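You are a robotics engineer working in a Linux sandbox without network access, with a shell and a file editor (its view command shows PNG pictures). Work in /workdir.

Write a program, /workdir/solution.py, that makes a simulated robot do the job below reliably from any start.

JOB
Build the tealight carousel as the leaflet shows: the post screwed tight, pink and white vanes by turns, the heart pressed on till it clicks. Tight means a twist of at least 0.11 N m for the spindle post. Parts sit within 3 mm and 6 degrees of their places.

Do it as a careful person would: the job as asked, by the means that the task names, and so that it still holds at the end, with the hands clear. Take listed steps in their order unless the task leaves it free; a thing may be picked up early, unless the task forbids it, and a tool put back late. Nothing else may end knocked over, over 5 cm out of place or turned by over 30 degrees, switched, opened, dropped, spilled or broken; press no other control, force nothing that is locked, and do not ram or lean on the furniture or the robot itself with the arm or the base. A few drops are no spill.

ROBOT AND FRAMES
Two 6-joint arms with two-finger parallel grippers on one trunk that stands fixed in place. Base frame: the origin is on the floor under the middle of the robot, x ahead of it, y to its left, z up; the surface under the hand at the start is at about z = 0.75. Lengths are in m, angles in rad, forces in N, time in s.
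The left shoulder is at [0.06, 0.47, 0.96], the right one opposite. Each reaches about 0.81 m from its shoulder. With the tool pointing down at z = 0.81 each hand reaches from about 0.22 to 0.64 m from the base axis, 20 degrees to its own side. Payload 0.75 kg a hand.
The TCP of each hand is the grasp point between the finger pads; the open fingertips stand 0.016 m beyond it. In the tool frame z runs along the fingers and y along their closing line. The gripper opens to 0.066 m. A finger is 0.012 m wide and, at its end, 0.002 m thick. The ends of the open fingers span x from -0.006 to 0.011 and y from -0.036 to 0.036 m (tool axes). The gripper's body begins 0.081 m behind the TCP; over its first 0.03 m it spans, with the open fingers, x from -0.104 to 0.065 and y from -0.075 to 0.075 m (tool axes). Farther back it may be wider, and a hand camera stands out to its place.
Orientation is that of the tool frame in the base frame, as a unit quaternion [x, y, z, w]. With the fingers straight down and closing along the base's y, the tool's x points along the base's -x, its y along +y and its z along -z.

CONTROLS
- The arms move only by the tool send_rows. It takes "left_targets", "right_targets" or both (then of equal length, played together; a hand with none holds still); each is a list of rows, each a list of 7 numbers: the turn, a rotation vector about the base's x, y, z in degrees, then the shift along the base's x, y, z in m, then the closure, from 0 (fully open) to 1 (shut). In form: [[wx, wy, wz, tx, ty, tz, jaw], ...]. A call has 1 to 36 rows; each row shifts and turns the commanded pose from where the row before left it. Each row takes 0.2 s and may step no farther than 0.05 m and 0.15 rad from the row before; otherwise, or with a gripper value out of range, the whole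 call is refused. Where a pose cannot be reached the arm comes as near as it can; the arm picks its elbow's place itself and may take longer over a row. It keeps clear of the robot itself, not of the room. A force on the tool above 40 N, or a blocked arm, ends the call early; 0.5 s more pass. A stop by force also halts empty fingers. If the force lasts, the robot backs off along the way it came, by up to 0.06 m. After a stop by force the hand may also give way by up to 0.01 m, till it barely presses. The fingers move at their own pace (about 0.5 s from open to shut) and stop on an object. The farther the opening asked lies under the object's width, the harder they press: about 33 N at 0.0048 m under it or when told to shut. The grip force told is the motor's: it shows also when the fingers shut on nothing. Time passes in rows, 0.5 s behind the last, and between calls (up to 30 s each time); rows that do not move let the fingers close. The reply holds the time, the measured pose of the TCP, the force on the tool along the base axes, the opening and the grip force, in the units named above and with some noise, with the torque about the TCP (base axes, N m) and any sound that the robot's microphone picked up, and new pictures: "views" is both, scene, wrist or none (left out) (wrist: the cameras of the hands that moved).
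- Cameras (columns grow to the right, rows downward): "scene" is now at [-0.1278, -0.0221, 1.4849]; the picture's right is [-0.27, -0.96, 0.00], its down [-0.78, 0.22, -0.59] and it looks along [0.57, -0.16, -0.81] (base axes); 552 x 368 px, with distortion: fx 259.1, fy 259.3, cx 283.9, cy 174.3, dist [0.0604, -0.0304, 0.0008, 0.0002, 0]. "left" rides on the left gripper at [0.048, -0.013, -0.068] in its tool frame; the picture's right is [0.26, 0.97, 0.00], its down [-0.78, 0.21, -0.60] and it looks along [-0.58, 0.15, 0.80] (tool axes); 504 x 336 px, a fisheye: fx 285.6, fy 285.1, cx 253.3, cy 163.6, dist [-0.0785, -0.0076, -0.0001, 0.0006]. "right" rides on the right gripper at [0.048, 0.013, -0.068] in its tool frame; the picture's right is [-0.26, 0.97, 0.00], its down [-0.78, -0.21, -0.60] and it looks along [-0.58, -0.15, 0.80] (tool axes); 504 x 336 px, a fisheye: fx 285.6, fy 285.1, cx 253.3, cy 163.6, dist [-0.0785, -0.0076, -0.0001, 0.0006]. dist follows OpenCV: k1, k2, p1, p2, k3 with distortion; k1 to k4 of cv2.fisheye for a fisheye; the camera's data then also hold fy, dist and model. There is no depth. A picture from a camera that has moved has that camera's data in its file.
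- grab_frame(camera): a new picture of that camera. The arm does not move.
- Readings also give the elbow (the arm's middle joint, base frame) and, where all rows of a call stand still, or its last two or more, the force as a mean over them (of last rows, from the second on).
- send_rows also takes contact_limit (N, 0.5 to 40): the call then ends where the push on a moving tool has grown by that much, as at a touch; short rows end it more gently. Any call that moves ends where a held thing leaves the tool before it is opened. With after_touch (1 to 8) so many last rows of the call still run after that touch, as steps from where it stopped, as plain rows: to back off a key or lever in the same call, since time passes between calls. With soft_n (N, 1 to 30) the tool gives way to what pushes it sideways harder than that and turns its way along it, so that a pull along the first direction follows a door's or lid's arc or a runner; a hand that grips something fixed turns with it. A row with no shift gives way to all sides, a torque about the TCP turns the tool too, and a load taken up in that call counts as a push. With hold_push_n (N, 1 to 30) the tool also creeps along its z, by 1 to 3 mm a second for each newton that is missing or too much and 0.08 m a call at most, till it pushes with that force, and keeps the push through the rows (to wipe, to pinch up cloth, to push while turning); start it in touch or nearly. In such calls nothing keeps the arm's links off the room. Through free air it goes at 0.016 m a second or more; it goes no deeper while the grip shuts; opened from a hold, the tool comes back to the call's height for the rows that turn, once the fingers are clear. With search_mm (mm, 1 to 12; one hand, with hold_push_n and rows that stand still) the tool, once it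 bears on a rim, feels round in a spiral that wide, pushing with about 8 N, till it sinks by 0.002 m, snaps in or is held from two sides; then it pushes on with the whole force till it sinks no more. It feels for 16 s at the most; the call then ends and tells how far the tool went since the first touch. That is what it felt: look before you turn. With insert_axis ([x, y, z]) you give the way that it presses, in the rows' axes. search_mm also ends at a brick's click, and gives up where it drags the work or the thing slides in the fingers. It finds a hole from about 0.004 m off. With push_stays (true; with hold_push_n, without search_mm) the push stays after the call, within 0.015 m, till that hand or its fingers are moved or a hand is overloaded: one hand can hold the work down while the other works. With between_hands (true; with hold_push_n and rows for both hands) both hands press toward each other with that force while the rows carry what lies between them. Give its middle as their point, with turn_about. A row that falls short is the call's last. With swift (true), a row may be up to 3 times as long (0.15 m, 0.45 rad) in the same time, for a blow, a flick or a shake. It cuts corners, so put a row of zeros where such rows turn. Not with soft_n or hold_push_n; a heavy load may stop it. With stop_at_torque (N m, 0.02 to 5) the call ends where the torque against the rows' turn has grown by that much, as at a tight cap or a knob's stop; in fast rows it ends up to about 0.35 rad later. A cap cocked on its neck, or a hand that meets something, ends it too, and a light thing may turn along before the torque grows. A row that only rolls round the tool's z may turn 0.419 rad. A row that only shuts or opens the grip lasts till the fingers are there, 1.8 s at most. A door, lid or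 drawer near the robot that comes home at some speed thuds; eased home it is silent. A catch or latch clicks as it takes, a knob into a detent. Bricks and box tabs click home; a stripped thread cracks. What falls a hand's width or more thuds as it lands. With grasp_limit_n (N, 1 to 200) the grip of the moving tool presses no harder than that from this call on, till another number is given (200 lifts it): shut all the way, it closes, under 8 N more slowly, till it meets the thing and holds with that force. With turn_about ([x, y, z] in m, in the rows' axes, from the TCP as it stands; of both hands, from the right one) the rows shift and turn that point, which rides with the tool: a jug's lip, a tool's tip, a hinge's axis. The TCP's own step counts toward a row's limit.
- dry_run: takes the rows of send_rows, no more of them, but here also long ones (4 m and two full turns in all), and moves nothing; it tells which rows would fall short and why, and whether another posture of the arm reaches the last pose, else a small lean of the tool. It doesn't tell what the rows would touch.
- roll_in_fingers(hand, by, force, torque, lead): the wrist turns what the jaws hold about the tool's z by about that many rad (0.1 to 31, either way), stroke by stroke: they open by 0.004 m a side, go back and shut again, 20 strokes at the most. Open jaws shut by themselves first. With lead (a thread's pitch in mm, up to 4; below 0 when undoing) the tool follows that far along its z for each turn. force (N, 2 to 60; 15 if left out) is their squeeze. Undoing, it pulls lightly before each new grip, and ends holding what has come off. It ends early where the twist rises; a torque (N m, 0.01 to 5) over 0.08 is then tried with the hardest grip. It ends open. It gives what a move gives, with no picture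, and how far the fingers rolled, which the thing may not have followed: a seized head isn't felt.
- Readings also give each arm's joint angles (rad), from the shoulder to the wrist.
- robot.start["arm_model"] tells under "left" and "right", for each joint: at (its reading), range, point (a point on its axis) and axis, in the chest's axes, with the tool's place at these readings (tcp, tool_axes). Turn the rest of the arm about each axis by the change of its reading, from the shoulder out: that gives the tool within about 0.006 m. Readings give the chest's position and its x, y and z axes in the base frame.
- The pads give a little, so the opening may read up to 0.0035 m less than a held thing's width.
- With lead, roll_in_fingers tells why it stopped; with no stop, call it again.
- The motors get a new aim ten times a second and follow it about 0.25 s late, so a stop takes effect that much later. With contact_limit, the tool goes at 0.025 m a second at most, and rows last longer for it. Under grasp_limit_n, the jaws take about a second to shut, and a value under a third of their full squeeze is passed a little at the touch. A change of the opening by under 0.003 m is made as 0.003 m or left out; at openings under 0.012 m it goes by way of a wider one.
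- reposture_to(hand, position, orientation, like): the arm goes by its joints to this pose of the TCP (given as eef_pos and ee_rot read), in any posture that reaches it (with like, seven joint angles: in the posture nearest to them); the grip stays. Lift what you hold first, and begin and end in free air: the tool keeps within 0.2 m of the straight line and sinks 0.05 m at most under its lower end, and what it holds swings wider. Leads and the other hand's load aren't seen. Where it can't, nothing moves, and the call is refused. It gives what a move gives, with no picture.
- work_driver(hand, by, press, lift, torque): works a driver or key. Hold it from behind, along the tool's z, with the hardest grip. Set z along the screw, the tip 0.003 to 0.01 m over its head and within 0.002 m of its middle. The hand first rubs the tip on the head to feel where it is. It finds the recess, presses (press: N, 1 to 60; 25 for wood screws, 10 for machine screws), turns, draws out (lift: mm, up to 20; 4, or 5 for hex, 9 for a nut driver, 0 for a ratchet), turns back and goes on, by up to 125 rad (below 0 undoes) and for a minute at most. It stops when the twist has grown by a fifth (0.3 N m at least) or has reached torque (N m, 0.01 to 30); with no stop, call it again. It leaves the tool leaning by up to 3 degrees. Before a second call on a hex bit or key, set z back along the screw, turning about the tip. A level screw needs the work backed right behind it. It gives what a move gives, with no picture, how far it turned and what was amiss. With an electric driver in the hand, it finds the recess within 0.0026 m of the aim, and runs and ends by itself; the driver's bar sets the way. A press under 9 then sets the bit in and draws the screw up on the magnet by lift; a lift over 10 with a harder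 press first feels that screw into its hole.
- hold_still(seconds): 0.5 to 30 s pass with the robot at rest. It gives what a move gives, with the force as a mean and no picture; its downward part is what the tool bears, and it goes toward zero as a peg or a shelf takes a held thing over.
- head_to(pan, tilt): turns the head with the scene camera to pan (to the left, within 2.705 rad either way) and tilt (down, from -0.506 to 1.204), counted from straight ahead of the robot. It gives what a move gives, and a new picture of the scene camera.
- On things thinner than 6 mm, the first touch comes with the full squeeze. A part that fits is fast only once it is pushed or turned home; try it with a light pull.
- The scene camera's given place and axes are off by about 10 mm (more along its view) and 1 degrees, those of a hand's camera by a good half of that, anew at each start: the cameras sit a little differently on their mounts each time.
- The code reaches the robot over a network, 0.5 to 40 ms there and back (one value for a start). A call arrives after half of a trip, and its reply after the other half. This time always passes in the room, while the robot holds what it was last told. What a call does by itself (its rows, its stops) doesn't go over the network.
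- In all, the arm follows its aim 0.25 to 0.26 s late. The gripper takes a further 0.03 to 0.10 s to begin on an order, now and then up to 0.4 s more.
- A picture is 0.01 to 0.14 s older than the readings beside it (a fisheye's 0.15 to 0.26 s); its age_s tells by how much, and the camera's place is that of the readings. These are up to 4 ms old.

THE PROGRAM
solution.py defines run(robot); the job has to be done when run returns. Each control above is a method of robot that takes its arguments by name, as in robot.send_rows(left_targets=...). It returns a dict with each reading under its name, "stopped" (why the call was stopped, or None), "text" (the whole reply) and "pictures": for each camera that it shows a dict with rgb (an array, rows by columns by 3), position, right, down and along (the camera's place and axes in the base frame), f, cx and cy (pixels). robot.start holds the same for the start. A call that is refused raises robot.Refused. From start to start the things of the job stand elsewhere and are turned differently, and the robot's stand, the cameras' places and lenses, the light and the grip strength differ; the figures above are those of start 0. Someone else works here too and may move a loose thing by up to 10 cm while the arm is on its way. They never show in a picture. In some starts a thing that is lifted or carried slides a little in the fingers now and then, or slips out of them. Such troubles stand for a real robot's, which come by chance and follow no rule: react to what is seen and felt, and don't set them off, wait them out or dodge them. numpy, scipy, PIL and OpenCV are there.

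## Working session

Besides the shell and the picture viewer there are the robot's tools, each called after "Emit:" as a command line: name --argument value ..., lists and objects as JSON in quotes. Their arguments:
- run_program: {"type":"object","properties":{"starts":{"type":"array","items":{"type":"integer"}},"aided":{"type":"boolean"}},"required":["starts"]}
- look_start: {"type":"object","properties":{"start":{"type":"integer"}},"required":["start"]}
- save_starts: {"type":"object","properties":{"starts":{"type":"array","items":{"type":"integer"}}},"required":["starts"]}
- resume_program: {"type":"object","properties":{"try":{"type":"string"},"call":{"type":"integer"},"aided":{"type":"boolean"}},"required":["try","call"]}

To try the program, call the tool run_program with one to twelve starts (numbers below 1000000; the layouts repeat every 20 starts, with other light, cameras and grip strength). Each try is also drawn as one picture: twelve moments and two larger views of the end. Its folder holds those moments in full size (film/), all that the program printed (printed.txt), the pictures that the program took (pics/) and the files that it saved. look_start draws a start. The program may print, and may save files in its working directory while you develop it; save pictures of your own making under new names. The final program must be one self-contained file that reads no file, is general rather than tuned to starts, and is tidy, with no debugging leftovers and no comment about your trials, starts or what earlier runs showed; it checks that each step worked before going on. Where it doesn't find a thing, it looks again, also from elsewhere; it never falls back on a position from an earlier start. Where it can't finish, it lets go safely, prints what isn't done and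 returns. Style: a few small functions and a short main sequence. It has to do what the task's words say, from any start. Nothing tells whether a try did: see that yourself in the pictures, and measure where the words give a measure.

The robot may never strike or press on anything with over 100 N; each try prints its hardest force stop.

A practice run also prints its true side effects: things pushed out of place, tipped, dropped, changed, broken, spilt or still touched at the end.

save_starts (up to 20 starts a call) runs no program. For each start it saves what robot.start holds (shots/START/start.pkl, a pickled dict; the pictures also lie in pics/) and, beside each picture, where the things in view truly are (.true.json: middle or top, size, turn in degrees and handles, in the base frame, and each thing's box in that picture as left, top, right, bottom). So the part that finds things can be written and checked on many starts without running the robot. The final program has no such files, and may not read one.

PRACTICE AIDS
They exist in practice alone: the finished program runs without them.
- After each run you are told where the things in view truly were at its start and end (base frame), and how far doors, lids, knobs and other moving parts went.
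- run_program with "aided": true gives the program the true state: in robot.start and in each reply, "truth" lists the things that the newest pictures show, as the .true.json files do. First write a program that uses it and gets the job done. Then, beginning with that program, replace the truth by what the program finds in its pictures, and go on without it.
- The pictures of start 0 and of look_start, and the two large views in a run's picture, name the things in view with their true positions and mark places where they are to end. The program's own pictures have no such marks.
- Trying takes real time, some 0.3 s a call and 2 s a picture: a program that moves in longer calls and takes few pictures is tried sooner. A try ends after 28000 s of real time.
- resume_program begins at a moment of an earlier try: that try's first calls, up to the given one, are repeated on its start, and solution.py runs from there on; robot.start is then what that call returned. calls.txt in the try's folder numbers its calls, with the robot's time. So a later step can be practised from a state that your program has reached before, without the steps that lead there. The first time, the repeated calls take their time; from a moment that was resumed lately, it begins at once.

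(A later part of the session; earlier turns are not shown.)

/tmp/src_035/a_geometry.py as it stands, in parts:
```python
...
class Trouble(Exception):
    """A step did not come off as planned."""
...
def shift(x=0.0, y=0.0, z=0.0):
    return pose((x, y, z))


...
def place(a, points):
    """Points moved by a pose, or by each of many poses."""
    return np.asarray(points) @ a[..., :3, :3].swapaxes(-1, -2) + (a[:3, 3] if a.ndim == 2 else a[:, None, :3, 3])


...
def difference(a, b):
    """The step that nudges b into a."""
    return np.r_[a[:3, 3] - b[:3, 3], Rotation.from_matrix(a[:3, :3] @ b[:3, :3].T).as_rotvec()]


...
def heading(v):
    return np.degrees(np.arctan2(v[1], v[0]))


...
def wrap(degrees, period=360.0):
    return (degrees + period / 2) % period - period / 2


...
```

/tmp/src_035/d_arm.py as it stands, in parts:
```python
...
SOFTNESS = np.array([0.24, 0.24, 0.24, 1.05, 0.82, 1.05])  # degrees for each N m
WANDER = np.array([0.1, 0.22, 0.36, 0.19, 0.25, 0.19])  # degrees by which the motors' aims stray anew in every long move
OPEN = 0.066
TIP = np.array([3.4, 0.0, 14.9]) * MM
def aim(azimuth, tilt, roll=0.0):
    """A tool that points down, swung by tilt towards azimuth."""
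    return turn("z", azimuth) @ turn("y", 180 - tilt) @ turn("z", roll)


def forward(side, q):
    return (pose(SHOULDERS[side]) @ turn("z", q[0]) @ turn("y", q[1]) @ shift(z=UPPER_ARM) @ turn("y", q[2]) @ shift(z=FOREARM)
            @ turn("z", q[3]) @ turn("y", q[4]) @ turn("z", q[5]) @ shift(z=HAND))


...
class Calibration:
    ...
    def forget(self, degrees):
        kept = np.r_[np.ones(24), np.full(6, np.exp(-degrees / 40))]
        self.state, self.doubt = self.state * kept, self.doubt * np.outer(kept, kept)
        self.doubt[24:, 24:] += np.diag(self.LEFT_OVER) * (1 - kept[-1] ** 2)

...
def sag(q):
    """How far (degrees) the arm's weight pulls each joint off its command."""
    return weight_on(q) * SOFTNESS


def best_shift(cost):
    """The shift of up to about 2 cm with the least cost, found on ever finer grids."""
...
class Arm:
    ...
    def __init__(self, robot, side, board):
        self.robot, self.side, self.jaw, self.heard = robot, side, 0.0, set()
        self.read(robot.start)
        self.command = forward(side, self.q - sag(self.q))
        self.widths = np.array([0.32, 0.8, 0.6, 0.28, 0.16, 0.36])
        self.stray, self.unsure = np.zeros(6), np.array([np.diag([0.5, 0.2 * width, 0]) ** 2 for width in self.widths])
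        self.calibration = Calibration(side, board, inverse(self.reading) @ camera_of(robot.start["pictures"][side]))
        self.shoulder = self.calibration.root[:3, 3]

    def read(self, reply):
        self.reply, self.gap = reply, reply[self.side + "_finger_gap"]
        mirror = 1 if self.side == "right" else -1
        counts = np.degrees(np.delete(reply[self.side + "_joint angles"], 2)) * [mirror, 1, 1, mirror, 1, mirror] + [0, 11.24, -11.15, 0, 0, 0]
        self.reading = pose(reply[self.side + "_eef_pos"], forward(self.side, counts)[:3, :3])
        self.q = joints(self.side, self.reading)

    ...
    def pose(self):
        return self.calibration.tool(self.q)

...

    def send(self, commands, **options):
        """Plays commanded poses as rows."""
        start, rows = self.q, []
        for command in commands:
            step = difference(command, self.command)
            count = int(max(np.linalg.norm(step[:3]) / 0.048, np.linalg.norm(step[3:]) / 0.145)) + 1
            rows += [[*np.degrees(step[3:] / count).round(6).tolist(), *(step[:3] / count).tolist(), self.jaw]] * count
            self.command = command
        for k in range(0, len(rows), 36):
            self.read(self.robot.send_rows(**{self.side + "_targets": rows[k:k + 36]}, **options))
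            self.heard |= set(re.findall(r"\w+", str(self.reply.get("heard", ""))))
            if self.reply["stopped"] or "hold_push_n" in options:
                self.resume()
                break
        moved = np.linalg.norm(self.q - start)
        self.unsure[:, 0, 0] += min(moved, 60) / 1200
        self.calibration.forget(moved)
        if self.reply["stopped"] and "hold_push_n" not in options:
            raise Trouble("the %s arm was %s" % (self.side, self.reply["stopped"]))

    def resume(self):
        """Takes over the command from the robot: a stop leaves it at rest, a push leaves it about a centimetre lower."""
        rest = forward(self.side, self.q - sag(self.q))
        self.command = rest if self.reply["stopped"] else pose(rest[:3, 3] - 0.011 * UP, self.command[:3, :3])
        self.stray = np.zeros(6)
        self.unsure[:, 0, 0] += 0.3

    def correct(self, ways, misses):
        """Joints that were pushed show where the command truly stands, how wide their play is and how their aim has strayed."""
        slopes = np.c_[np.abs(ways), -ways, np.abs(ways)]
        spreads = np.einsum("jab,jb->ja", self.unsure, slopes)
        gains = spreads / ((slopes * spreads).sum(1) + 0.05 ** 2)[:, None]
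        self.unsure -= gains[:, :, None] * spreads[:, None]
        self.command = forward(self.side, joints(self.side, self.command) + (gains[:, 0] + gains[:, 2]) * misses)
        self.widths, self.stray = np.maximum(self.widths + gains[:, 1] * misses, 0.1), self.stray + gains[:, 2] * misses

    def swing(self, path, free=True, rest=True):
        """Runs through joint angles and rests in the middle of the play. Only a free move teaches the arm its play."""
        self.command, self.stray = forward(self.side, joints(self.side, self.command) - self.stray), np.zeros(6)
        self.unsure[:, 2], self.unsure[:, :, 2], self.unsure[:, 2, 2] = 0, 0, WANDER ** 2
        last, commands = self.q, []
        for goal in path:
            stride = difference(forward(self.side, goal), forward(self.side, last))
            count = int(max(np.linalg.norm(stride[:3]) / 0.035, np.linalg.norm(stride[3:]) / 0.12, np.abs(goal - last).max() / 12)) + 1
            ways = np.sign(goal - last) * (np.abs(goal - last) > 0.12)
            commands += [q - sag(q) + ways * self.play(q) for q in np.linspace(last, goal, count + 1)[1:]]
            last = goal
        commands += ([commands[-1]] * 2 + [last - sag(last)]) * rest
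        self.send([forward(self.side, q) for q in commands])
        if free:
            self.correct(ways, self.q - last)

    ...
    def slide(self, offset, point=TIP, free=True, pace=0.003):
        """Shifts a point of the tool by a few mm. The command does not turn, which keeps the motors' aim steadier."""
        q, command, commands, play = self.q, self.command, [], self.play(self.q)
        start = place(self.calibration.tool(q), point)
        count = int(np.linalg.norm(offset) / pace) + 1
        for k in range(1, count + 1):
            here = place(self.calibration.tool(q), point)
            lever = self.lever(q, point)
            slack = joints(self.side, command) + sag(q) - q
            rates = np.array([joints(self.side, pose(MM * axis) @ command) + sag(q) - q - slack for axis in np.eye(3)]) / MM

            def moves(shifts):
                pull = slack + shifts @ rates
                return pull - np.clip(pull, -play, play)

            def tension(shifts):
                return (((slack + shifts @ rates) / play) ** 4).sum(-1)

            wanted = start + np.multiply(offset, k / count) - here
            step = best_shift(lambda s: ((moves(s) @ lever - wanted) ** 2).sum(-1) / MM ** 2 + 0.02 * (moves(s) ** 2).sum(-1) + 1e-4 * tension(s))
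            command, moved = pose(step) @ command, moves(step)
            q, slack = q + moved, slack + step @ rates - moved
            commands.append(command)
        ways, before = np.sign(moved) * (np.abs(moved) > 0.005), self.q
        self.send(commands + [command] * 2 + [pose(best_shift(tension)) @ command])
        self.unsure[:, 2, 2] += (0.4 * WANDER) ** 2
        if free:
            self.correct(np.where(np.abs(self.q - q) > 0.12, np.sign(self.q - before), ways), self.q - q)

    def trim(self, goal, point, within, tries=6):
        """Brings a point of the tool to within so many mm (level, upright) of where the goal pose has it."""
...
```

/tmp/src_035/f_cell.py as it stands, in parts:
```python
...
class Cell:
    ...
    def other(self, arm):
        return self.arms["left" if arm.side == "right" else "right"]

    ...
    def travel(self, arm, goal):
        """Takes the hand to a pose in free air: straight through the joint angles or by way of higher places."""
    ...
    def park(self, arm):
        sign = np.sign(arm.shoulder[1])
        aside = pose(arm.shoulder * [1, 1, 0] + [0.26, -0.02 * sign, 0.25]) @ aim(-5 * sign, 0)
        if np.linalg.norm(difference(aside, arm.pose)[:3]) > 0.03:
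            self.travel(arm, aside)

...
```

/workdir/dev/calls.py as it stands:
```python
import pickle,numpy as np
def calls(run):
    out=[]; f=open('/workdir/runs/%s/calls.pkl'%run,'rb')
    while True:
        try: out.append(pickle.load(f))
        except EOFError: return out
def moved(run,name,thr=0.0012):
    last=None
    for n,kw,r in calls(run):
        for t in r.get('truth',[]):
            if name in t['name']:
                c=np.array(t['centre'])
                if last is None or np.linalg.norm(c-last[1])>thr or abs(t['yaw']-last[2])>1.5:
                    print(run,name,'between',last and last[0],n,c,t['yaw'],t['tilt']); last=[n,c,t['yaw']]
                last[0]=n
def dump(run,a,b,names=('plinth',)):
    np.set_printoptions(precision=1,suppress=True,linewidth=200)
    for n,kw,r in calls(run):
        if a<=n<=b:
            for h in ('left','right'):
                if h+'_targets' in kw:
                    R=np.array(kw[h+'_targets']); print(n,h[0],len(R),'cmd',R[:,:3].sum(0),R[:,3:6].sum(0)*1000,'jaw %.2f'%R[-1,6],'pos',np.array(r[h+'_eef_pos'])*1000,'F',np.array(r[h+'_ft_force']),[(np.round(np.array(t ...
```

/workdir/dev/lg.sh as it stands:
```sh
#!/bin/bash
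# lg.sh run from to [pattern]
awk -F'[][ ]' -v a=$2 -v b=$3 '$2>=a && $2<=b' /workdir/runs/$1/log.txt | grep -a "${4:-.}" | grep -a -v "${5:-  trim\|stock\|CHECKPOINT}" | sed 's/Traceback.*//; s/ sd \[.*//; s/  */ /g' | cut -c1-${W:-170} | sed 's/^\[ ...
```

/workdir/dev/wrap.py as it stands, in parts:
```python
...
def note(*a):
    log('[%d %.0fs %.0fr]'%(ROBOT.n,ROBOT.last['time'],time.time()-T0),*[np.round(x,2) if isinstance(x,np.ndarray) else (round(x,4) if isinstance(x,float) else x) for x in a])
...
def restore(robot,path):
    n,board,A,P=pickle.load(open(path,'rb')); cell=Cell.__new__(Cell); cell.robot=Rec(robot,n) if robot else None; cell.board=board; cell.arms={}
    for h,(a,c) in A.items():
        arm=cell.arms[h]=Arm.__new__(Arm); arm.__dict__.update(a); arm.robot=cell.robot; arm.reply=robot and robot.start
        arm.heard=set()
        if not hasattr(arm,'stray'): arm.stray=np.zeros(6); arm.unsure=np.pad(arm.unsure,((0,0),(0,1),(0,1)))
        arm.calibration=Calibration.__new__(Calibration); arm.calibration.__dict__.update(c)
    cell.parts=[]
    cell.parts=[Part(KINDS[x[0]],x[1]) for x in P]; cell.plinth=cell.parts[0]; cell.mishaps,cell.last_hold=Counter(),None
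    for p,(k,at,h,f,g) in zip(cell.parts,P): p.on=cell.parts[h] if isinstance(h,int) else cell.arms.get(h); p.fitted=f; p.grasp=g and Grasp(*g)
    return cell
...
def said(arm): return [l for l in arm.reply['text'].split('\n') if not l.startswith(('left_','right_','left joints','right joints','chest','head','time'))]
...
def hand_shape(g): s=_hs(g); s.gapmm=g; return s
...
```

```bash
cd /workdir && cat > dev/t54.py <<'EOF'
exec(open('/workdir/dev/wrap.py').read()); exec(open('/workdir/dev/calls.py').read())
import sys
class A(Arm):
    def __init__(s,side): s.side=side
def q_of(r,h):
    a=A(h); a.read(r); return a
for run,ns in (('035_start59',(174,175,176,185,231,289,1023,1024,1025,1026,1027,1028,1029)),('035_start64',(360,361,362,363,364,418))):
    for n,kw,r in calls(run):
        if n in ns:
            a=q_of(r,'right'); w=a.reading[:3,3]-HAND*a.reading[:3,2]; R=np.array(kw.get('right_targets',[[0]*7]))
            print(n,'q',a.q.round(0),'wrist',w.round(3),'tcp',a.reading[:3,3].round(3),len(R),R[:,3:6].sum(0).round(3),[v[-95:] for k,v in r.items() if 'reach' in k])
# closest unflagged wrists
W=[]
for d in sorted(glob.glob('/workdir/runs/035_*')):
    for n,kw,r in calls(os.path.basename(d)):
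        for h in ('left','right'):
            if h+'_targets' in kw and not any('reach' in k for k in r):
                a=q_of(r,h); w=a.reading[:3,3]-HAND*a.reading[:3,2]; W.append((abs(a.q[0]),*w,*a.reading[:3,3],int(d[-2:]),n))
W=np.array(W); 
for w in W[np.argsort(np.hypot(W[:,1],np.maximum(abs(W[:,2])-0.1,0)))[:400:16]]: print(w.round(3))
EOF
python dev/t54.py; W=200 dev/lg.sh 035_start59 1015 1032 . "CHECK\| reg "
```

```text
174 q [ 80.  63.  57. -53.  30.  54.] wrist [0.15  0.054 0.952] tcp [0.25  0.158 0.814] 1 [0. 0. 0.] []
175 q [ 80.  64.  55. -53.  30.  54.] wrist [0.154 0.06  0.946] tcp [0.254 0.167 0.81 ] 9 [ 0.018  0.021 -0.028] ["row 3 (row 3: the arm would meet the robot's body; short by 0.005 m and 0.0 rad)"]
176 q [ 80.  64.  55. -53.  30.  54.] wrist [0.154 0.06  0.946] tcp [0.254 0.167 0.81 ] 7 [ 0.007  0.002 -0.014] ["row 1 (row 1: the arm would meet the robot's body; short by 0.009 m and 0.017 rad)"]
185 q [ 80.  64.  57. -54.  29.  56.] wrist [0.154 0.055 0.946] tcp [0.253 0.161 0.808] 9 [ 0.003  0.001 -0.004] ["row 1 (row 1: the arm would meet the robot's body; short by 0.025 m and 0.017 rad)"]
231 q [ 76.  64.  56. -35.  22.  22.] wrist [0.193 0.049 0.949] tcp [0.267 0.165 0.804] 9 [ 0.017  0.022 -0.034] ["row 4 (row 4: the arm would meet the robot's body; short by 0.008 m and 0.017 rad)"]
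289 q [ 77.  63.  56. -38.  23.  27.] wrist [0.183 0.05  0.953] tcp [0.261 0.166 0.81 ] 10 [ 0.016  0.023 -0.036] ["row 4 (row 4: the arm would meet the robot's body; short by 0.008 m and 0.0 rad)"]
1023 q [  59.   34.  109.  -42.   62. -105.] wrist [ 0.241 -0.17   0.974] tcp [ 0.315 -0.275  0.82 ] 1 [0. 0. 0.] []
1024 q [  59.   39.  108.  -43.   59. -101.] wrist [ 0.243 -0.167  0.943] tcp [ 0.318 -0.269  0.789] 8 [ 0.     0.001 -0.034] []
1025 q [  59.   39.  109.  -44.   58. -100.] wrist [ 0.243 -0.168  0.942] tcp [ 0.318 -0.27   0.788] 4 [-0.001 -0.001 -0.004] ["row 1 (row 1: the arm would meet the robot's body; short by 0.009 m and 0.017 rad)"]
1026 q [  59.   39.  109.  -44.   58. -100.] wrist [ 0.243 -0.168  0.942] tcp [ 0.318 -0.27   0.788] 4 [-0.    -0.001 -0.001] ["row 1 (row 1: the arm would meet the robot's body; short by 0.011 m and 0.017 rad)"]
1027 q [  59.   39.  109.  -44.   58. -100.] wrist [ 0.243 -0.168  0.942] tcp [ 0.318 -0.27   0.788] 4 [-0.    -0.001 -0.001] ["row 1 (row 1: the arm would meet the robot's body; short by 0.011 m and 0.017 rad)"]
1028 q [  59.   39.  109.  -44.   58. -100.] wrist [ 0.243 -0.168  0.942] tcp [ 0.318 -0.27   0.788] 5 [-0.001 -0.002 -0.003] ["row 1 (row 1: the arm would meet the robot's body; short by 0.006 m and 0.0 rad)"]
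1029 q [  59.   39.  109.  -44.   58. -100.] wrist [ 0.243 -0.168  0.942] tcp [ 0.318 -0.27   0.788] 1 [0. 0. 0.] []
360 q [ 50.  58.  51.  24.  23. -30.] wrist [ 0.41  -0.056  1.028] tcp [0.484 0.08  0.902] 3 [0. 0. 0.] []
361 q [ 50.  58.  51.  24.  23. -30.] wrist [ 0.41  -0.056  1.028] tcp [0.484 0.08  0.902] 1 [0. 0. 0.] []
362 q [ 50.  57.  53.  27.  21. -33.] wrist [ 0.409 -0.058  1.025] tcp [0.484 0.08  0.902] 4 [-0.003 -0.005 -0.007] []
363 q [ 50.  57.  53.  27.  22. -33.] wrist [ 0.409 -0.059  1.025] tcp [0.483 0.079 0.901] 1 [0. 0. 0.] ["row 1 (row 1: the arm can't take that pose from this posture; short by 0.0 m and 0.07 rad)"]
364 q [ 51.  48.  69.  43.  11. -48.] wrist [ 0.373 -0.089  1.03 ] tcp [0.455 0.052 0.915] 9 [-0.014 -0.028  0.043] []
418 q [ 49.  57.  42.  16.  45. -29.] wrist [ 0.426 -0.055  1.076] tcp [0.473 0.058 0.918] 1 [0. 0. 0.] ["row 1 (row 1: the arm can't take that pose from this posture; short by 0.0 m and 0.07 rad)"]
[81.697  0.14  -0.081  1.005  0.241 -0.081  0.833 54.    44.   ]
[79.48   0.162  0.082  1.01   0.236  0.128  0.83  58.    79.   ]
[ 75.62    0.172  -0.033   0.949   0.32   -0.035   0.815  56.    881.   ]
[ 75.067   0.177  -0.031   0.957   0.318  -0.037   0.815  64.    735.   ]
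[ 73.045   0.189   0.048   0.953   0.342   0.073   0.828  62.    824.   ]
[75.19   0.2   -0.058  1.014  0.276 -0.019  0.834 56.    79.   ]
[ 67.814   0.203  -0.12    1.135   0.199  -0.121   0.935  59.    271.   ]
[74.217  0.206  0.047  0.946  0.277  0.138  0.783 58.    87.   ]
[ 74.047   0.209  -0.051   0.969   0.366  -0.074   0.848  64.    540.   ]
[ 71.126   0.21   -0.031   0.92    0.356  -0.049   0.785  64.    494.   ]
[ 65.676   0.211  -0.135   0.94    0.329  -0.231   0.811  59.    849.   ]
[ 72.609   0.218  -0.034   0.926   0.363  -0.052   0.79   57.    674.   ]
[ 70.906   0.221   0.006   1.076   0.37    0.011   0.944  65.    548.   ]
[ 68.918   0.223  -0.047   1.121   0.258  -0.052   0.924  55.    861.   ]
[ 68.282   0.225   0.055   0.971   0.378   0.081   0.844  62.    831.   ]
[ 66.096   0.227   0.093   1.077   0.369   0.05    0.943  65.    886.   ]
[ 71.458   0.23   -0.036   0.92    0.375  -0.052   0.784  57.    675.   ]
[ 70.553   0.231   0.014   0.999   0.314   0.094   0.836  62.    119.   ]
[ 68.167   0.232   0.04    1.08    0.373   0.06    0.94   56.    670.   ]
[ 65.665   0.234   0.086   0.933   0.394   0.103   0.815  61.    928.   ]
[ 71.75    0.236  -0.062   1.016   0.31   -0.109   0.836  56.    686.   ]
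[  68.358    0.238    0.022    1.083    0.37     0.033    0.934   59.    1046.   ]
[ 62.283   0.238   0.131   0.936   0.335   0.26    0.818  54.    823.   ]
[ 59.88    0.226   0.184   1.038   0.251   0.187   0.84   59.    344.   ]
[ 60.219   0.237  -0.161   0.909   0.354  -0.258   0.779  59.    846.   ]
1015 trim [0.17 0.22 0.91] [ 6.6 13.8 -5.4]
1016 trim [-1.59 0.28 -1.17] [ 2.8 4.7 -1.1]
1017 trim [2.25 0.09 1.03] [-4.1 -8.5 -0.6]
1018 trim [-0.24 0.78 -0.5 ] [ 2.3 5.9 -2.3]
1019 gripped pink vane right 0.0088 0.0096 32.8 [ 0.19 -0.28 0.17 1.59 -0.91 3.44]
1021 fit 176 pink vane sup 1.00 n 75 [-0.14 0.11 0.06] [0.3 0. 0. ]
1023 fit 177 pink vane sup 1.00 n 75 [-0.02 0.01 0.02] [ 0. 0.1 -0.1]
1024 trim [-1.66 -3.7 -5.08] [ 0.7 0.2 -1.7]
1025 trim [-1.42 -2.84 -4.17] [ 2. 3.7 -0.6]
1026 trim [-1.4 -2.73 -4.08] [ 1.4 4.1 -0.3]
1027 trim [-1.3 -2.53 -4.08] [0.9 3.6 0.9]
1028 laying [ 1.32 2.43 4.95 6.56 -2.65 4.32] [1. 4.6 0.6]
```

```bash
cd /workdir && cat > dev/t55.py <<'EOF'
exec(open('/workdir/dev/wrap.py').read()); exec(open('/workdir/dev/calls.py').read())
class A(Arm):
    def __init__(s,side): s.side=side
rows=[]
H=hand_shape(40)
for d in sorted(glob.glob('/workdir/runs/035_*')):
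    last=None
    for n,kw,r in calls(os.path.basename(d)):
        for h in ('left','right'):
            if h+'_targets' in kw:
                a=A(h); a.read(r); bad=any('reach' in k and 'body' in r[k] for k in r)
                P=place(a.reading,H.corners); k=np.argmin(P[:,0]); 
                if P[k,0]<0.2 and (last is None or np.abs(a.q-last).max()>2 or bad and not lb):
                    rows.append((bad,d[-2:],n,h[0],P[k].round(3),(H.corners[k]*1000).round(0),a.q.round(0))); last=a.q; lb=bad
rows.sort(key=lambda r:r[4][0])
for r in rows[:45]: print(*r)
print([ (i,r[:5]) for i,r in enumerate(rows) if r[0]])
EOF
python dev/t55.py
```

```text
False 54 44 l [ 0.098 -0.115  1.016] [  30.  -36. -230.] [-82.  63.  46.  32.  70. -90.]
False 59 172 r [0.098 0.035 0.944] [  30.   36. -230.] [ 80.  63.  57. -53.  31.  54.]
False 58 105 r [ 0.1   -0.116  1.021] [  30.   36. -230.] [ 75.  27. 111. -36.  46.  84.]
True 59 175 r [0.102 0.04  0.937] [  30.   36. -230.] [ 80.  64.  55. -53.  30.  54.]
False 54 126 r [0.108 0.046 1.022] [  30.  -36. -230.] [ 81.  63.  44. -26.  69.  90.]
False 56 173 l [ 0.108 -0.104  1.027] [  30.  -36. -230.] [-81.  60.  50.  27.  67. -90.]
False 56 879 r [ 0.118 -0.023  0.934] [ -32.   36. -230.] [ 76.  50.  84. -64.  54.   1.]
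False 58 78 r [0.12  0.11  1.034] [  30.   36. -230.] [ 79.  64.  43. -22.  57.  87.]
False 64 526 l [ 0.12  -0.031  0.934] [  30.  -36. -230.] [-78.  62.  58.  63.  57. -44.]
False 60 734 l [0.121 0.047 0.886] [  30.  -36. -230.] [-75.  52.  91.  70.  66. -94.]
False 59 100 l [ 0.122 -0.081  1.027] [  30.  -36. -230.] [-78.  56.  57.  22.  71. -75.]
False 57 187 l [ 0.123 -0.039  1.03 ] [  30.   36. -230.] [ -78.   59.   52.   24.   74. -102.]
False 64 734 r [ 0.123 -0.019  0.944] [ -32.   36. -230.] [ 75.  49.  83. -59.  54.  -3.]
False 64 497 r [ 0.124 -0.013  0.933] [ -32.   36. -230.] [ 75.  51.  82. -60.  58.  -2.]
False 64 761 l [ 0.124 -0.024  0.934] [  30.  -36. -230.] [-77.  61.  61.  64.  55. -46.]
False 56 906 l [ 0.125 -0.024  0.939] [  30.  -36. -230.] [-77.  60.  62.  59.  53. -48.]
False 56 609 l [ 0.126 -0.058  0.933] [  30.  -36. -230.] [-77.  64.  55.  55.  68. -56.]
False 64 96 l [ 0.128 -0.049  1.031] [  30.   36. -230.] [-78.  62.  44.  29.  77. -95.]
False 65 173 l [ 0.13  -0.048  1.025] [  30.   36. -230.] [ -77.   59.   51.   29.   78. -113.]
False 57 641 r [ 0.132 -0.028  0.941] [ -32.   36. -230.] [ 74.  49.  85. -59.  54.  -1.]
False 59 286 r [0.132 0.008 0.966] [  30.   36. -230.] [ 77.  59.  61. -37.  24.  26.]
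False 59 270 r [ 0.133 -0.129  1.006] [ 63.  26. -70.] [68. 19. 93.  1. 68. 38.]
True 59 298 r [0.133 0.    0.951] [  30.   36. -230.] [ 77.  59.  64. -38.  23.  29.]
False 59 228 r [0.135 0.006 0.962] [  30.   36. -230.] [ 77.  59.  61. -36.  22.  24.]
False 62 823 l [0.136 0.043 0.936] [  30.  -36. -230.] [-73.  48.  87.  64.  59. -71.]
False 57 670 l [ 0.137 -0.023  0.936] [  30.  -36. -230.] [-75.  60.  62.  58.  54. -49.]
True 59 297 r [0.137 0.013 0.948] [  30.   36. -230.] [ 77.  62.  59. -37.  23.  27.]
True 59 289 r [0.138 0.019 0.946] [  30.   36. -230.] [ 77.  63.  56. -38.  23.  27.]
False 54 129 r [0.14  0.121 0.955] [-111.   23. -145.] [ 73.  56.  55. -15.  54. -50.]
False 57 594 l [ 0.142 -0.054  0.938] [  30.  -36. -230.] [-75.  63.  56.  52.  69. -55.]
False 58 81 r [0.143 0.047 1.021] [ -32.   36. -230.] [ 75.  55.  62. -23.  34.  -5.]
False 59 1030 r [ 0.145 -0.181  0.898] [-111.  -23. -145.] [  63.   35.  105.  -38.   66. -105.]
False 61 309 r [ 0.145 -0.108  1.019] [  30.   36. -230.] [ 68.  32. 102. -38.  42.  61.]
False 56 79 l [ 0.147 -0.046  1.028] [  30.   36. -230.] [ -75.   60.   50.   25.   78. -112.]
False 54 47 l [ 0.148 -0.083  0.958] [-111.  -23. -145.] [-71.  49.  72.  14.  35.  48.]
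False 54 132 r [0.148 0.118 0.92 ] [-111.   23. -145.] [ 72.  60.  57. -15.  46. -51.]
True 59 231 r [0.148 0.017 0.941] [  30.   36. -230.] [ 76.  64.  56. -35.  22.  22.]
False 64 529 l [ 0.148 -0.034  0.909] [  30.  -36. -230.] [-75.  67.  54.  64.  54. -45.]
False 54 137 r [0.15  0.121 0.956] [-111.   23. -145.] [ 72.  57.  54. -14.  52. -53.]
True 59 239 r [0.15  0.01  0.939] [  30.   36. -230.] [ 75.  63.  58. -35.  22.  22.]
False 65 48 l [ 0.151 -0.066  1.074] [  30.   36. -230.] [ -74.   56.   47.   29.   76. -143.]
False 56 876 r [ 0.152 -0.021  0.912] [ -32.   36. -230.] [ 72.  54.  80. -66.  50.   1.]
False 60 738 l [0.152 0.057 0.87 ] [  30.  -36. -230.] [-71.  54.  91.  75.  62. -95.]
False 64 764 l [ 0.152 -0.03   0.907] [  30.  -36. -230.] [-75.  66.  55.  65.  53. -45.]
False 56 874 r [ 0.153 -0.019  0.946] [ -32.   36. -230.] [ 72.  50.  80. -62.  53.  -5.]
[(3, (True, '59', 175, 'r', array([0.102, 0.04 , 0.937]))), (22, (True, '59', 298, 'r', array([0.133, 0.   , 0.951]))), (26, (True, '59', 297, 'r', array([0.137, 0.013, 0.948]))), (27, (True, '59', 289, 'r', array([0.138, 0.019, 0.946]))), (36, (True, '59', 231, 'r', array([0.148, 0.017, 0.941]))), (39, (True, '59', 239, 'r', array([0.15 , 0.01 , 0.939]))), (66, (True, '59', 1025, 'r', array([ 0.159, -0.208,  0.857])))]
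```

```bash
cd /workdir && cat > dev/t55.py <<'EOF'
exec(open('/workdir/dev/wrap.py').read()); exec(open('/workdir/dev/calls.py').read())
class A(Arm):
    def __init__(s,side): s.side=side
rows=[]
H=hand_shape(40); cam=np.array([[-0.111,0,-0.095],[-0.111,0,-0.145]])
for d in sorted(glob.glob('/workdir/runs/035_*')):
    last=None
    for n,kw,r in calls(os.path.basename(d)):
        for h in ('left','right'):
            if h+'_targets' in kw:
                a=A(h); a.read(r); bad=any('reach' in k and 'body' in r[k] for k in r)
                P=place(a.reading,cam); k=np.argmin(P[:,0]); 
                if (bad or P[k,0]<0.23) and (last is None or np.abs(a.q-last).max()>3 or bad and not lb):
                    rows.append((bad,d[-2:],n,h[0],P[k].round(3),a.q.round(0))); last=a.q; lb=bad
rows.sort(key=lambda r:r[4][0])
for i,r in enumerate(rows):
    if i<30 or r[0]: print(i,*r)
EOF
python dev/t55.py; python - <<'EOF'
import pickle
s=pickle.load(open('/workdir/shots/19/start.pkl','rb')); print(s.keys()); print(s['arm_model']['right'].keys() if isinstance(s['arm_model']['right'],dict) else '')
EOF
```

```text
0 False 59 1030 r [ 0.147 -0.199  0.911] [  63.   35.  105.  -38.   66. -105.]
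1 False 54 129 r [0.156 0.135 0.963] [ 73.  56.  55. -15.  54. -50.]
2 False 59 1022 r [ 0.159 -0.23   0.903] [  59.   34.  109.  -42.   63. -105.]
3 False 59 1024 r [ 0.161 -0.225  0.871] [  59.   39.  108.  -43.   59. -101.]
4 True 59 1025 r [ 0.161 -0.227  0.871] [  59.   39.  109.  -44.   58. -100.]
5 False 54 132 r [0.163 0.132 0.928] [ 72.  60.  57. -15.  46. -51.]
6 False 54 47 l [ 0.165 -0.095  0.967] [-71.  49.  72.  14.  35.  48.]
7 False 54 137 r [0.166 0.136 0.964] [ 72.  57.  54. -14.  52. -53.]
8 False 54 50 l [ 0.17  -0.109  0.93 ] [-71.  56.  67.  13.  34.  48.]
9 False 54 55 l [ 0.177 -0.113  0.969] [-70.  53.  64.  13.  40.  50.]
10 False 56 879 r [0.178 0.064 0.872] [ 76.  50.  84. -64.  54.   1.]
11 False 62 804 r [0.181 0.092 0.912] [ 69.  55.  68. -42.  29. -42.]
12 False 64 734 r [0.181 0.064 0.879] [ 75.  49.  83. -59.  54.  -3.]
13 False 56 176 l [ 0.185 -0.086  0.988] [-69.  46.  76.   7.  33.  45.]
14 False 57 190 l [ 0.186 -0.049  0.978] [-65.  44.  79.   2.  39.  66.]
15 False 58 108 r [ 0.186 -0.153  0.934] [  48.   24.  111.   13.   37. -117.]
16 False 58 115 r [ 0.186 -0.149  0.934] [  48.   25.  110.   16.   37. -120.]
17 False 59 1010 r [0.186 0.057 0.901] [  68.   80.   17.  -25.  115. -108.]
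18 False 65 135 l [ 0.186 -0.023  0.945] [-69.  64.  38.   7.  58. 140.]
19 False 58 111 r [ 0.187 -0.151  0.897] [  48.   31.  111.   19.   31. -124.]
20 False 64 497 r [0.188 0.065 0.865] [ 75.  51.  82. -60.  58.  -2.]
21 False 56 179 l [ 0.189 -0.102  0.948] [-69.  53.  72.  10.  30.  42.]
22 False 59 1017 r [0.189 0.025 0.862] [  66.   73.   40.  -24.  100. -101.]
23 False 59 1013 r [0.19  0.033 0.877] [  67.   73.   37.  -24.  103. -102.]
24 False 56 183 l [ 0.191 -0.106  0.987] [-69.  50.  70.   8.  35.  44.]
25 False 58 81 r [0.191 0.156 0.996] [ 75.  55.  62. -23.  34.  -5.]
26 False 59 1020 r [0.191 0.024 0.915] [  66.   67.   41.  -24.  104. -104.]
27 False 57 641 r [0.194 0.053 0.875] [ 74.  49.  85. -59.  54.  -1.]
28 False 57 193 l [ 0.195 -0.056  0.944] [-65.  50.  76.   1.  36.  68.]
29 False 57 198 l [ 0.195 -0.058  0.981] [-65.  46.  74.  -1.  40.  69.]
38 True 59 175 r [0.204 0.166 0.986] [ 80.  64.  55. -53.  30.  54.]
43 True 59 289 r [0.207 0.168 0.985] [ 77.  63.  56. -38.  23.  27.]
46 True 59 298 r [0.208 0.148 0.981] [ 77.  59.  64. -38.  23.  29.]
53 True 59 231 r [0.214 0.167 0.978] [ 76.  64.  56. -35.  22.  22.]
56 True 59 240 r [0.219 0.158 0.972] [ 75.  62.  59. -35.  22.  21.]
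dict_keys(['stopped', 'text', 'time', 'left_eef_pos', 'left_ee_rot', 'left_ft_force', 'left_wrist_torque', 'left_finger_gap', 'left_gripper_force', 'left_joint angles', 'left_elbow', 'right_eef_pos', 'right_ee_rot', 'right_ft_force', 'right_wrist_torque', 'right_finger_gap', 'right_gripper_force', 'right_joint angles', 'right_elbow', 'chest position', 'chest axes', 'head pan, tilt', 'pictures', 'arm_model'])
dict_keys(['at', 'range', 'point', 'axis', 'slides', 'tcp', 'tool_axes'])
```

```bash
cd /workdir && python - <<'EOF'
import re
p='src/d_arm.py'; s=open(p).read()
s=s.replace('''WANDER = np.array(''','''PLAY = np.array([0.32, 0.8, 0.6, 0.28, 0.16, 0.36])  # degrees to either side
WANDER = np.array(''')
s=s.replace('''        self.robot, self.side, self.jaw, self.heard = robot, side, 0.0, set()
''','''        self.robot, self.side, self.jaw, self.heard, self.mishaps = robot, side, 0.0, set(), []
''')
s=s.replace('''        self.widths = np.array([0.32, 0.8, 0.6, 0.28, 0.16, 0.36])
        self.stray, self.unsure = np.zeros(6), np.array([np.diag([0.5, 0.2 * width, 0]) ** 2 for width in self.widths])
''','''        self.widths, self.stray, self.unsure = PLAY, np.zeros(6), np.array([np.diag([0.5, 0.2 * width, 0]) ** 2 for width in PLAY])
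''')
old=s[s.index('    def send(self'):s.index('    def correct(self')]
new='''    def send(self, commands, **options):
        """Plays commanded poses as rows. Returns whether the robot took them as they were."""
        start, rows, plain = self.q, [], True
        for command in commands:
            step = difference(command, self.command)
            count = int(max(np.linalg.norm(step[:3]) / 0.048, np.linalg.norm(step[3:]) / 0.145)) + 1
            rows += [[*np.degrees(step[3:] / count).round(6).tolist(), *(step[:3] / count).tolist(), self.jaw]] * count
            self.command = command
        while rows and plain:
            self.read(self.robot.send_rows(**{self.side + "_targets": rows[:36]}, **options))
            self.heard |= set(re.findall(r"\\w+", str(self.reply.get("heard", ""))))
            stopped, rows = self.reply["stopped"], rows[36:]
            plain = not (stopped or "hold_push_n" in options or any("out of reach" in key for key in self.reply))
        moved = np.linalg.norm(self.q - start)
        self.unsure[:, 0, 0] += min(moved, 60) / 1200
        self.calibration.forget(moved)
        if not plain:
            self.relax()
        if stopped and "hold_push_n" not in options:
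            raise Trouble("the %s arm was %s" % (self.side, stopped))
        return plain

    def relax(self):
        """Sets the command anew, such that the arm rests where it is."""
        self.command, self.stray = forward(self.side, self.q - sag(self.q)), np.zeros(6)
        q0 = self.q  # dev
        self.read(self.robot.reposture_to(hand=self.side, position=self.command[:3, 3].tolist(), like=list(self.reply[self.side + "_joint angles"]),
                                          orientation=Rotation.from_matrix(self.command[:3, :3]).as_quat().tolist()))
        self.heard |= set(re.findall(r"\\w+", str(self.reply.get("heard", ""))))
        self.unsure[:, 0, 0] += 0.1
        note("    relax", self.q - q0, difference(forward(self.side, self.q), forward(self.side, q0))[:3] * 1000, np.array(self.reply[self.side + "_ft_force"]))  # dev

'''
s=s.replace(old,new)
s=s.replace('''        self.widths, self.stray = np.maximum(self.widths + gains[:, 1] * misses, 0.1), self.stray + gains[:, 2] * misses''','''        self.widths, self.stray = np.clip(self.widths + gains[:, 1] * misses, 0.1, 1.25 * PLAY), self.stray + gains[:, 2] * misses''')
s=s.replace('''        self.send([forward(self.side, q) for q in commands])
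        if free:
''','''        if self.send([forward(self.side, q) for q in commands]) and free:
''')
s=s.replace('''        self.send(commands + [command] * 2 + [pose(best_shift(tension)) @ command])
        self.unsure[:, 2, 2] += (0.4 * WANDER) ** 2
        if free:
''','''        self.unsure[:, 2, 2] += (0.4 * WANDER) ** 2
        if self.send(commands + [command] * 2 + [pose(best_shift(tension)) @ command]) and free:
''')
open(p,'w').write(s)
p='dev/wrap.py'; s=open(p).read()
s=s.replace("        arm.heard=set()\n","        arm.heard=set(); arm.mishaps=getattr(arm,'mishaps',[])\n")
s=s.replace("; cell.mishaps,cell.last_hold=Counter(),None","")
open(p,'w').write(s)
EOF
cat > dev/exp_relax.py <<'EOF'
exec(open('/workdir/dev/wrap.py').read())
def run(robot):
    cell = restore(robot, '/workdir/runs/035_start56/ck_456.pkl')
    for side in ('left', 'right'):
        arm = cell.arms[side]
        cell.park(cell.other(arm))
        for tilt in (25, 45):
            goal = pose([0, 0, 0.2]) @ aim(heading(-arm.shoulder), tilt)
            cell.travel(arm, goal)
            for k in range(3):
                arm.trim(goal, TIP, (0.5, 1.2), 6)
                note('before', difference(arm.command, forward(side, arm.q - sag(arm.q))) * [1000, 1000, 1000, 57, 57, 57])
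                arm.relax()
                note('text', said(arm))
                goal = shift(0.002 * (-1) ** k, 0, 0.003 * (-1) ** k) @ goal
EOF
cp dev/exp_relax.py solution.py
```

```text
(no output)
```

Emit:
resume_program --try "035_start56" --call 456 --aided true

```text
start 56: the program ran to its end; ended at 1149 s after 69 calls; force stops 0; side effects: none; picture: runs/037_start56/film.png
truly, at the start (base frame, m): pink tealight middle [0.323, 0.235, 0.77], turned -117.0 degrees; pink tealight middle [0.32, 0.162, 0.77], turned -49.0 degrees; pink tealight middle [0.324, 0.012, 0.77], turned 56.0 degrees; pink tealight middle [0.291, -0.066, 0.768], turned -62.0 degrees; rotor hub middle [0.62, -0.245, 0.768], turned -134.0 degrees; pink vane middle [0.456, -0.085, 0.78], turned 0.0 degrees; white vane middle [0.456, 0.255, 0.78], turned 0.0 degrees; pink vane middle [0.456, 0.317, 0.78], turned 0.0 degrees; white vane middle [0.456, -0.147, 0.78], turned 0.0 degrees; pink vane middle [0.363, -0.18, 0.77], turned 87.0 degrees; white vane middle [0.539, 0.391, 0.77], turned 108.0 degrees; spindle post middle [0.58, 0.235, 0.828], turned -90.0 degrees; heart finial middle [0.603, 0.121, 0.767], turned 30.0 degrees; carousel plinth middle [0.49, 0.085, 0.775], turned -90.0 degrees; carousel kit board middle [0.47, 0.085, 0.764], turned -90.0 degrees
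truly, at the end (base frame, m): pink tealight middle [0.453, 0.047, 0.786], turned -70.0 degrees; pink tealight middle [0.453, 0.122, 0.786], turned -44.0 degrees; pink tealight middle [0.529, 0.122, 0.786], turned 84.0 degrees; pink tealight middle [0.529, 0.046, 0.786], turned 10.0 degrees; rotor hub middle [0.62, -0.245, 0.768], turned -134.0 degrees; pink vane middle [0.456, -0.085, 0.78], turned 0.0 degrees; white vane middle [0.456, 0.255, 0.78], turned 0.0 degrees; pink vane middle [0.456, 0.317, 0.78], turned 0.0 degrees; white vane middle [0.456, -0.147, 0.78], turned 0.0 degrees; pink vane middle [0.363, -0.18, 0.77], turned 88.0 degrees; white vane middle [0.539, 0.391, 0.77], turned 108.0 degrees; spindle post middle [0.491, 0.085, 0.849], turned -44.0 degrees; heart finial middle [0.36, 0.285, 0.767], turned -120.0 degrees; carousel plinth middle [0.491, 0.085, 0.775], turned -90.0 degrees; carousel kit board middle [0.47, 0.085, 0.764], turned -90.0 degrees; carousel leaflet middle [0.792, 0.134, 0.883], turned -91.0 degrees
```

```bash
cd /workdir && grep -a -v "reg " runs/037_start56/log.txt | sed 's/  */ /g' | cut -c1-170 | head -90
```

```text
[457 1040s 4r] trim [-2.31 -0.21 -1.48] [ 2.2 -0.4 0. ]
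[458 1041s 5r] trim [ 0.01 0.76 -0.56] [ 1.2 -0.9 -0.1]
[459 1042s 7r] trim [-0.39 0.69 0.03] [-0.2 -0.1 -0.3]
[460 1044s 8r] trim [-0.07 0.37 -0.06] [ 3.2 -3.1 -1.1]
[460 1044s 8r] before [ 0.46 -0.18 4.18 -0.3 -0.34 0.01]
[461 1045s 9r] relax [ 0.01 -0. -0. -0. -0.11 0.01] [ 0.3 -0.2 0.2] [ 2.2 -1.5 -0.5]
[461 1045s 9r] text []
[461 1045s 9r] trim [1.61 0.59 2.73] [ 2.2 -1.5 -0.5]
[462 1046s 10r] trim [ 0.39 -0.17 2.32] [ 2.6 -2.6 -0.5]
[463 1048s 11r] trim [-0.34 0.57 -0.19] [-0.2 0.4 -0.4]
[464 1049s 12r] trim [ 0. 0.24 -0.08] [ 3.8 -3. -1. ]
[464 1049s 12r] before [-0.29 0.15 -1.24 0.09 0.11 0.01]
[465 1050s 13r] relax [0. 0. 0. 0. 0. 0.] [0. 0. 0.] [ 1.5 -0.6 -1.5]
[465 1050s 13r] text []
[465 1050s 13r] trim [-2. 0.24 -3.08] [ 1.5 -0.6 -1.5]
[466 1051s 14r] trim [-1.18 -0.02 -1.97] [ 1.6 -2. -0.3]
[467 1052s 15r] trim [ 0.83 0.44 -0.06] [-1.4 0.2 -2.6]
[468 1054s 16r] trim [-0.79 -0.48 -0.28] [ 3. -2. -1.2]
[469 1055s 17r] trim [-0.38 0.08 -0.57] [ 3. -2.2 -1.5]
[469 1055s 17r] before [ 0.19 -0.51 5.09 -0.41 -0.42 -0.01]
[470 1056s 18r] relax [ 0.01 -0.03 0.06 -0. -0.15 0.01] [ 0.2 -0.1 0.1] [ 1.7 -1.5 -0.7]
[470 1056s 18r] text []
[471 1058s 19r] trim [-1.71 1.01 -1.36] [ 4.6 -3.6 0.6]
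[472 1059s 20r] trim [ 0.48 -0.2 -0.02] [ 1.8 -0.5 -0.8]
[473 1060s 22r] trim [ 0.65 -0.41 0.77] [ 2. -2.8 0.6]
[474 1062s 23r] trim [ 0.2 -0.1 0.25] [ 0.8 -0.7 -0.7]
[474 1062s 23r] before [ 0.45 0.73 -1.22 0.04 0.14 0.14]
[475 1062s 24r] relax [ 0.01 -0.01 0.03 -0.01 0.15 0.02] [-0.3 0.4 -0.5] [-2.7 4.1 -0.7]
[475 1062s 24r] text []
[475 1062s 24r] trim [ 2.54 -0.53 3.77] [-2.7 4.1 -0.7]
[476 1064s 26r] trim [ 0.4 1.05 -1.17] [ 1.3 -1.8 -0.1]
[477 1065s 28r] trim [ 0.52 1.03 -1.16] [ 0.1 -0.5 -1.5]
[478 1066s 30r] trim [ 0.71 1.16 -1.07] [ 2.8 -3. 0.9]
[479 1068s 31r] trim [ 0.17 -1.09 1.32] [ 0.9 -0.8 0. ]
[480 1069s 33r] trim [ 0.08 -1.11 1.32] [-3.2 2.3 -1.1]
[481 1070s 35r] before [ 0.7 1.41 -3.17 0.33 0.2 0.07]
[482 1071s 35r] relax [ 0.03 -0.01 0.02 -0.39 -0.07 0.18] [-0.1 -0.2 0.1] [ 1. -1.9 -0.2]
[482 1071s 35r] text []
[482 1071s 35r] trim [-2.64 -0.19 -3.83] [ 1. -1.9 -0.2]
[483 1073s 37r] trim [-0.69 -0.17 -0.86] [-0.8 -0.2 -1.9]
[484 1074s 39r] trim [-0.2 0.27 -0.57] [-0.6 0.3 -2.4]
[484 1074s 39r] before [-0.82 -1.65 3.18 -0.29 -0.23 -0.12]
[485 1075s 40r] relax [ 0. -0.05 0.05 -0.17 -0. 0.11] [-0.3 -0. 0.1] [-1.3 0.3 -1.2]
[485 1075s 40r] text []
[487 1083s 52r] trim [23.81 29.6 6.02] [-0.1 2.1 0.3]
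[488 1085s 55r] trim [23.88 30.01 7.44] [-3.3 -3.8 1.2]
[489 1087s 58r] trim [23.75 30.1 7.47] [-1. -1.1 1.5]
[490 1089s 61r] trim [23.76 30.15 8.08] [-2.1 -2.9 0.8]
[491 1091s 64r] trim [23.59 30.3 8.1 ] [-0.7 0.6 0.9]
[492 1093s 67r] trim [23.52 30.35 8.12] [-2. -2.1 1.2]
[493 1095s 69r] before [ 0.61 0.31 -2.89 -0.05 0.07 -0.1 ]
[494 1096s 70r] relax [-0.02 -0.15 0. -0.16 0.26 -0.01] [ 0.17 -1.15 1.38] [-0.5 -1.3 0.4]
[494 1096s 70r] text []
[494 1096s 70r] trim [25.36 31.53 9.76] [-0.5 -1.3 0.4]
[495 1098s 74r] trim [25.1 31.42 9.09] [ 0.3 0.8 -0.9]
[496 1101s 77r] trim [24.9 31.38 8.96] [-0.4 -1.5 0.2]
[497 1103s 81r] trim [25.3 31.39 14.98] [-2.3 -3.8 -2.2]
[498 1105s 84r] trim [25.52 31.84 11.58] [-2.2 -4.2 -1. ]
[499 1108s 87r] trim [25.46 31.86 11.27] [-1.7 -2.2 -1.7]
[500 1110s 90r] before [ 0.45 -0.76 -3.26 -0.14 0.43 -0.22]
[501 1111s 91r] relax [-0.01 -0.16 -1.07 -0. 0.89 0.12] [-0.54 -0.9 7.52] [-3.1 -4.6 1.8]
[501 1111s 91r] text []
[501 1111s 91r] trim [23.02 31.51 -1.99] [-3.1 -4.6 1.8]
[502 1113s 94r] trim [22.22 31.22 3.46] [-2.4 -2.8 2. ]
[503 1115s 97r] trim [23.94 33.01 43.98] [ 1.3 1. -3.5]
[504 1118s 101r] trim [22.58 31.14 19.46] [ 0.5 -0.7 0.9]
[505 1120s 104r] trim [22.85 31.19 31.14] [ 3.3 3.7 -2.9]
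[506 1123s 108r] trim [23.04 30.84 25.79] [ 2.2 3.1 -1.2]
[507 1125s 111r] before [-0.42 -0.1 0.45 -0.07 0.01 0.13]
[508 1126s 112r] relax [-0.01 0.07 0. 0. -0.07 -0. ] [ 0.17 0.1 -0.67] [ 4.1 4. -1.1]
[508 1126s 112r] text []
[509 1128s 116r] trim [ 0.11 1.02 -6.72] [ -8.4 -11.5 -2. ]
[510 1130s 118r] trim [-1.09 1.05 9.41] [-1.7 -4.5 -4.1]
[511 1131s 120r] trim [-2. 0.17 -1.78] [ 0.3 -0.4 -0.7]
[512 1133s 122r] trim [-0.35 0.19 -1.41] [7.5 8.8 1.5]
[513 1134s 124r] trim [-0.92 0.14 -1.18] [7.8 9.9 1.7]
[514 1135s 126r] trim [0.17 0.54 1.03] [-1. -2.2 -2. ]
[515 1137s 127r] before [-0.88 0.72 3.29 0.3 -0.09 0.06]
[516 1138s 128r] relax [ 0. -0. 0. 0.17 0.12 0.01] [-0.5 -0. -0.3] [-2. -2.5 -2.3]
[516 1138s 128r] text []
[516 1138s 128r] trim [ 2.21 -0.16 2.35] [-2. -2.5 -2.3]
[517 1139s 129r] trim [ 0.62 -2.13 0.08] [3.2 5. 1.1]
[518 1140s 130r] trim [0.77 0.49 1.91] [-1.9 -1.9 -2.6]
[519 1142s 132r] trim [-0.2 -0.12 0.1 ] [ 0.2 1. -1. ]
[519 1142s 132r] before [ 0.43 -0.41 -2.46 -0.13 0.17 -0.09]
[520 1142s 133r] relax [-0.01 -0.12 0.28 -0.02 -0.28 0.03] [ 0. -0.1 -0. ] [-4.2 -6.9 -2. ]
[520 1142s 133r] text []
[520 1142s 133r] trim [-2.24 -0.02 -2.91] [-4.2 -6.9 -2. ]
[521 1144s 134r] trim [-1.45 1.28 -3.88] [4. 5.7 0. ]
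[522 1146s 136r] trim [ 2.11 -1.9 -1.44] [-3.6 -4.2 -1.9]
```

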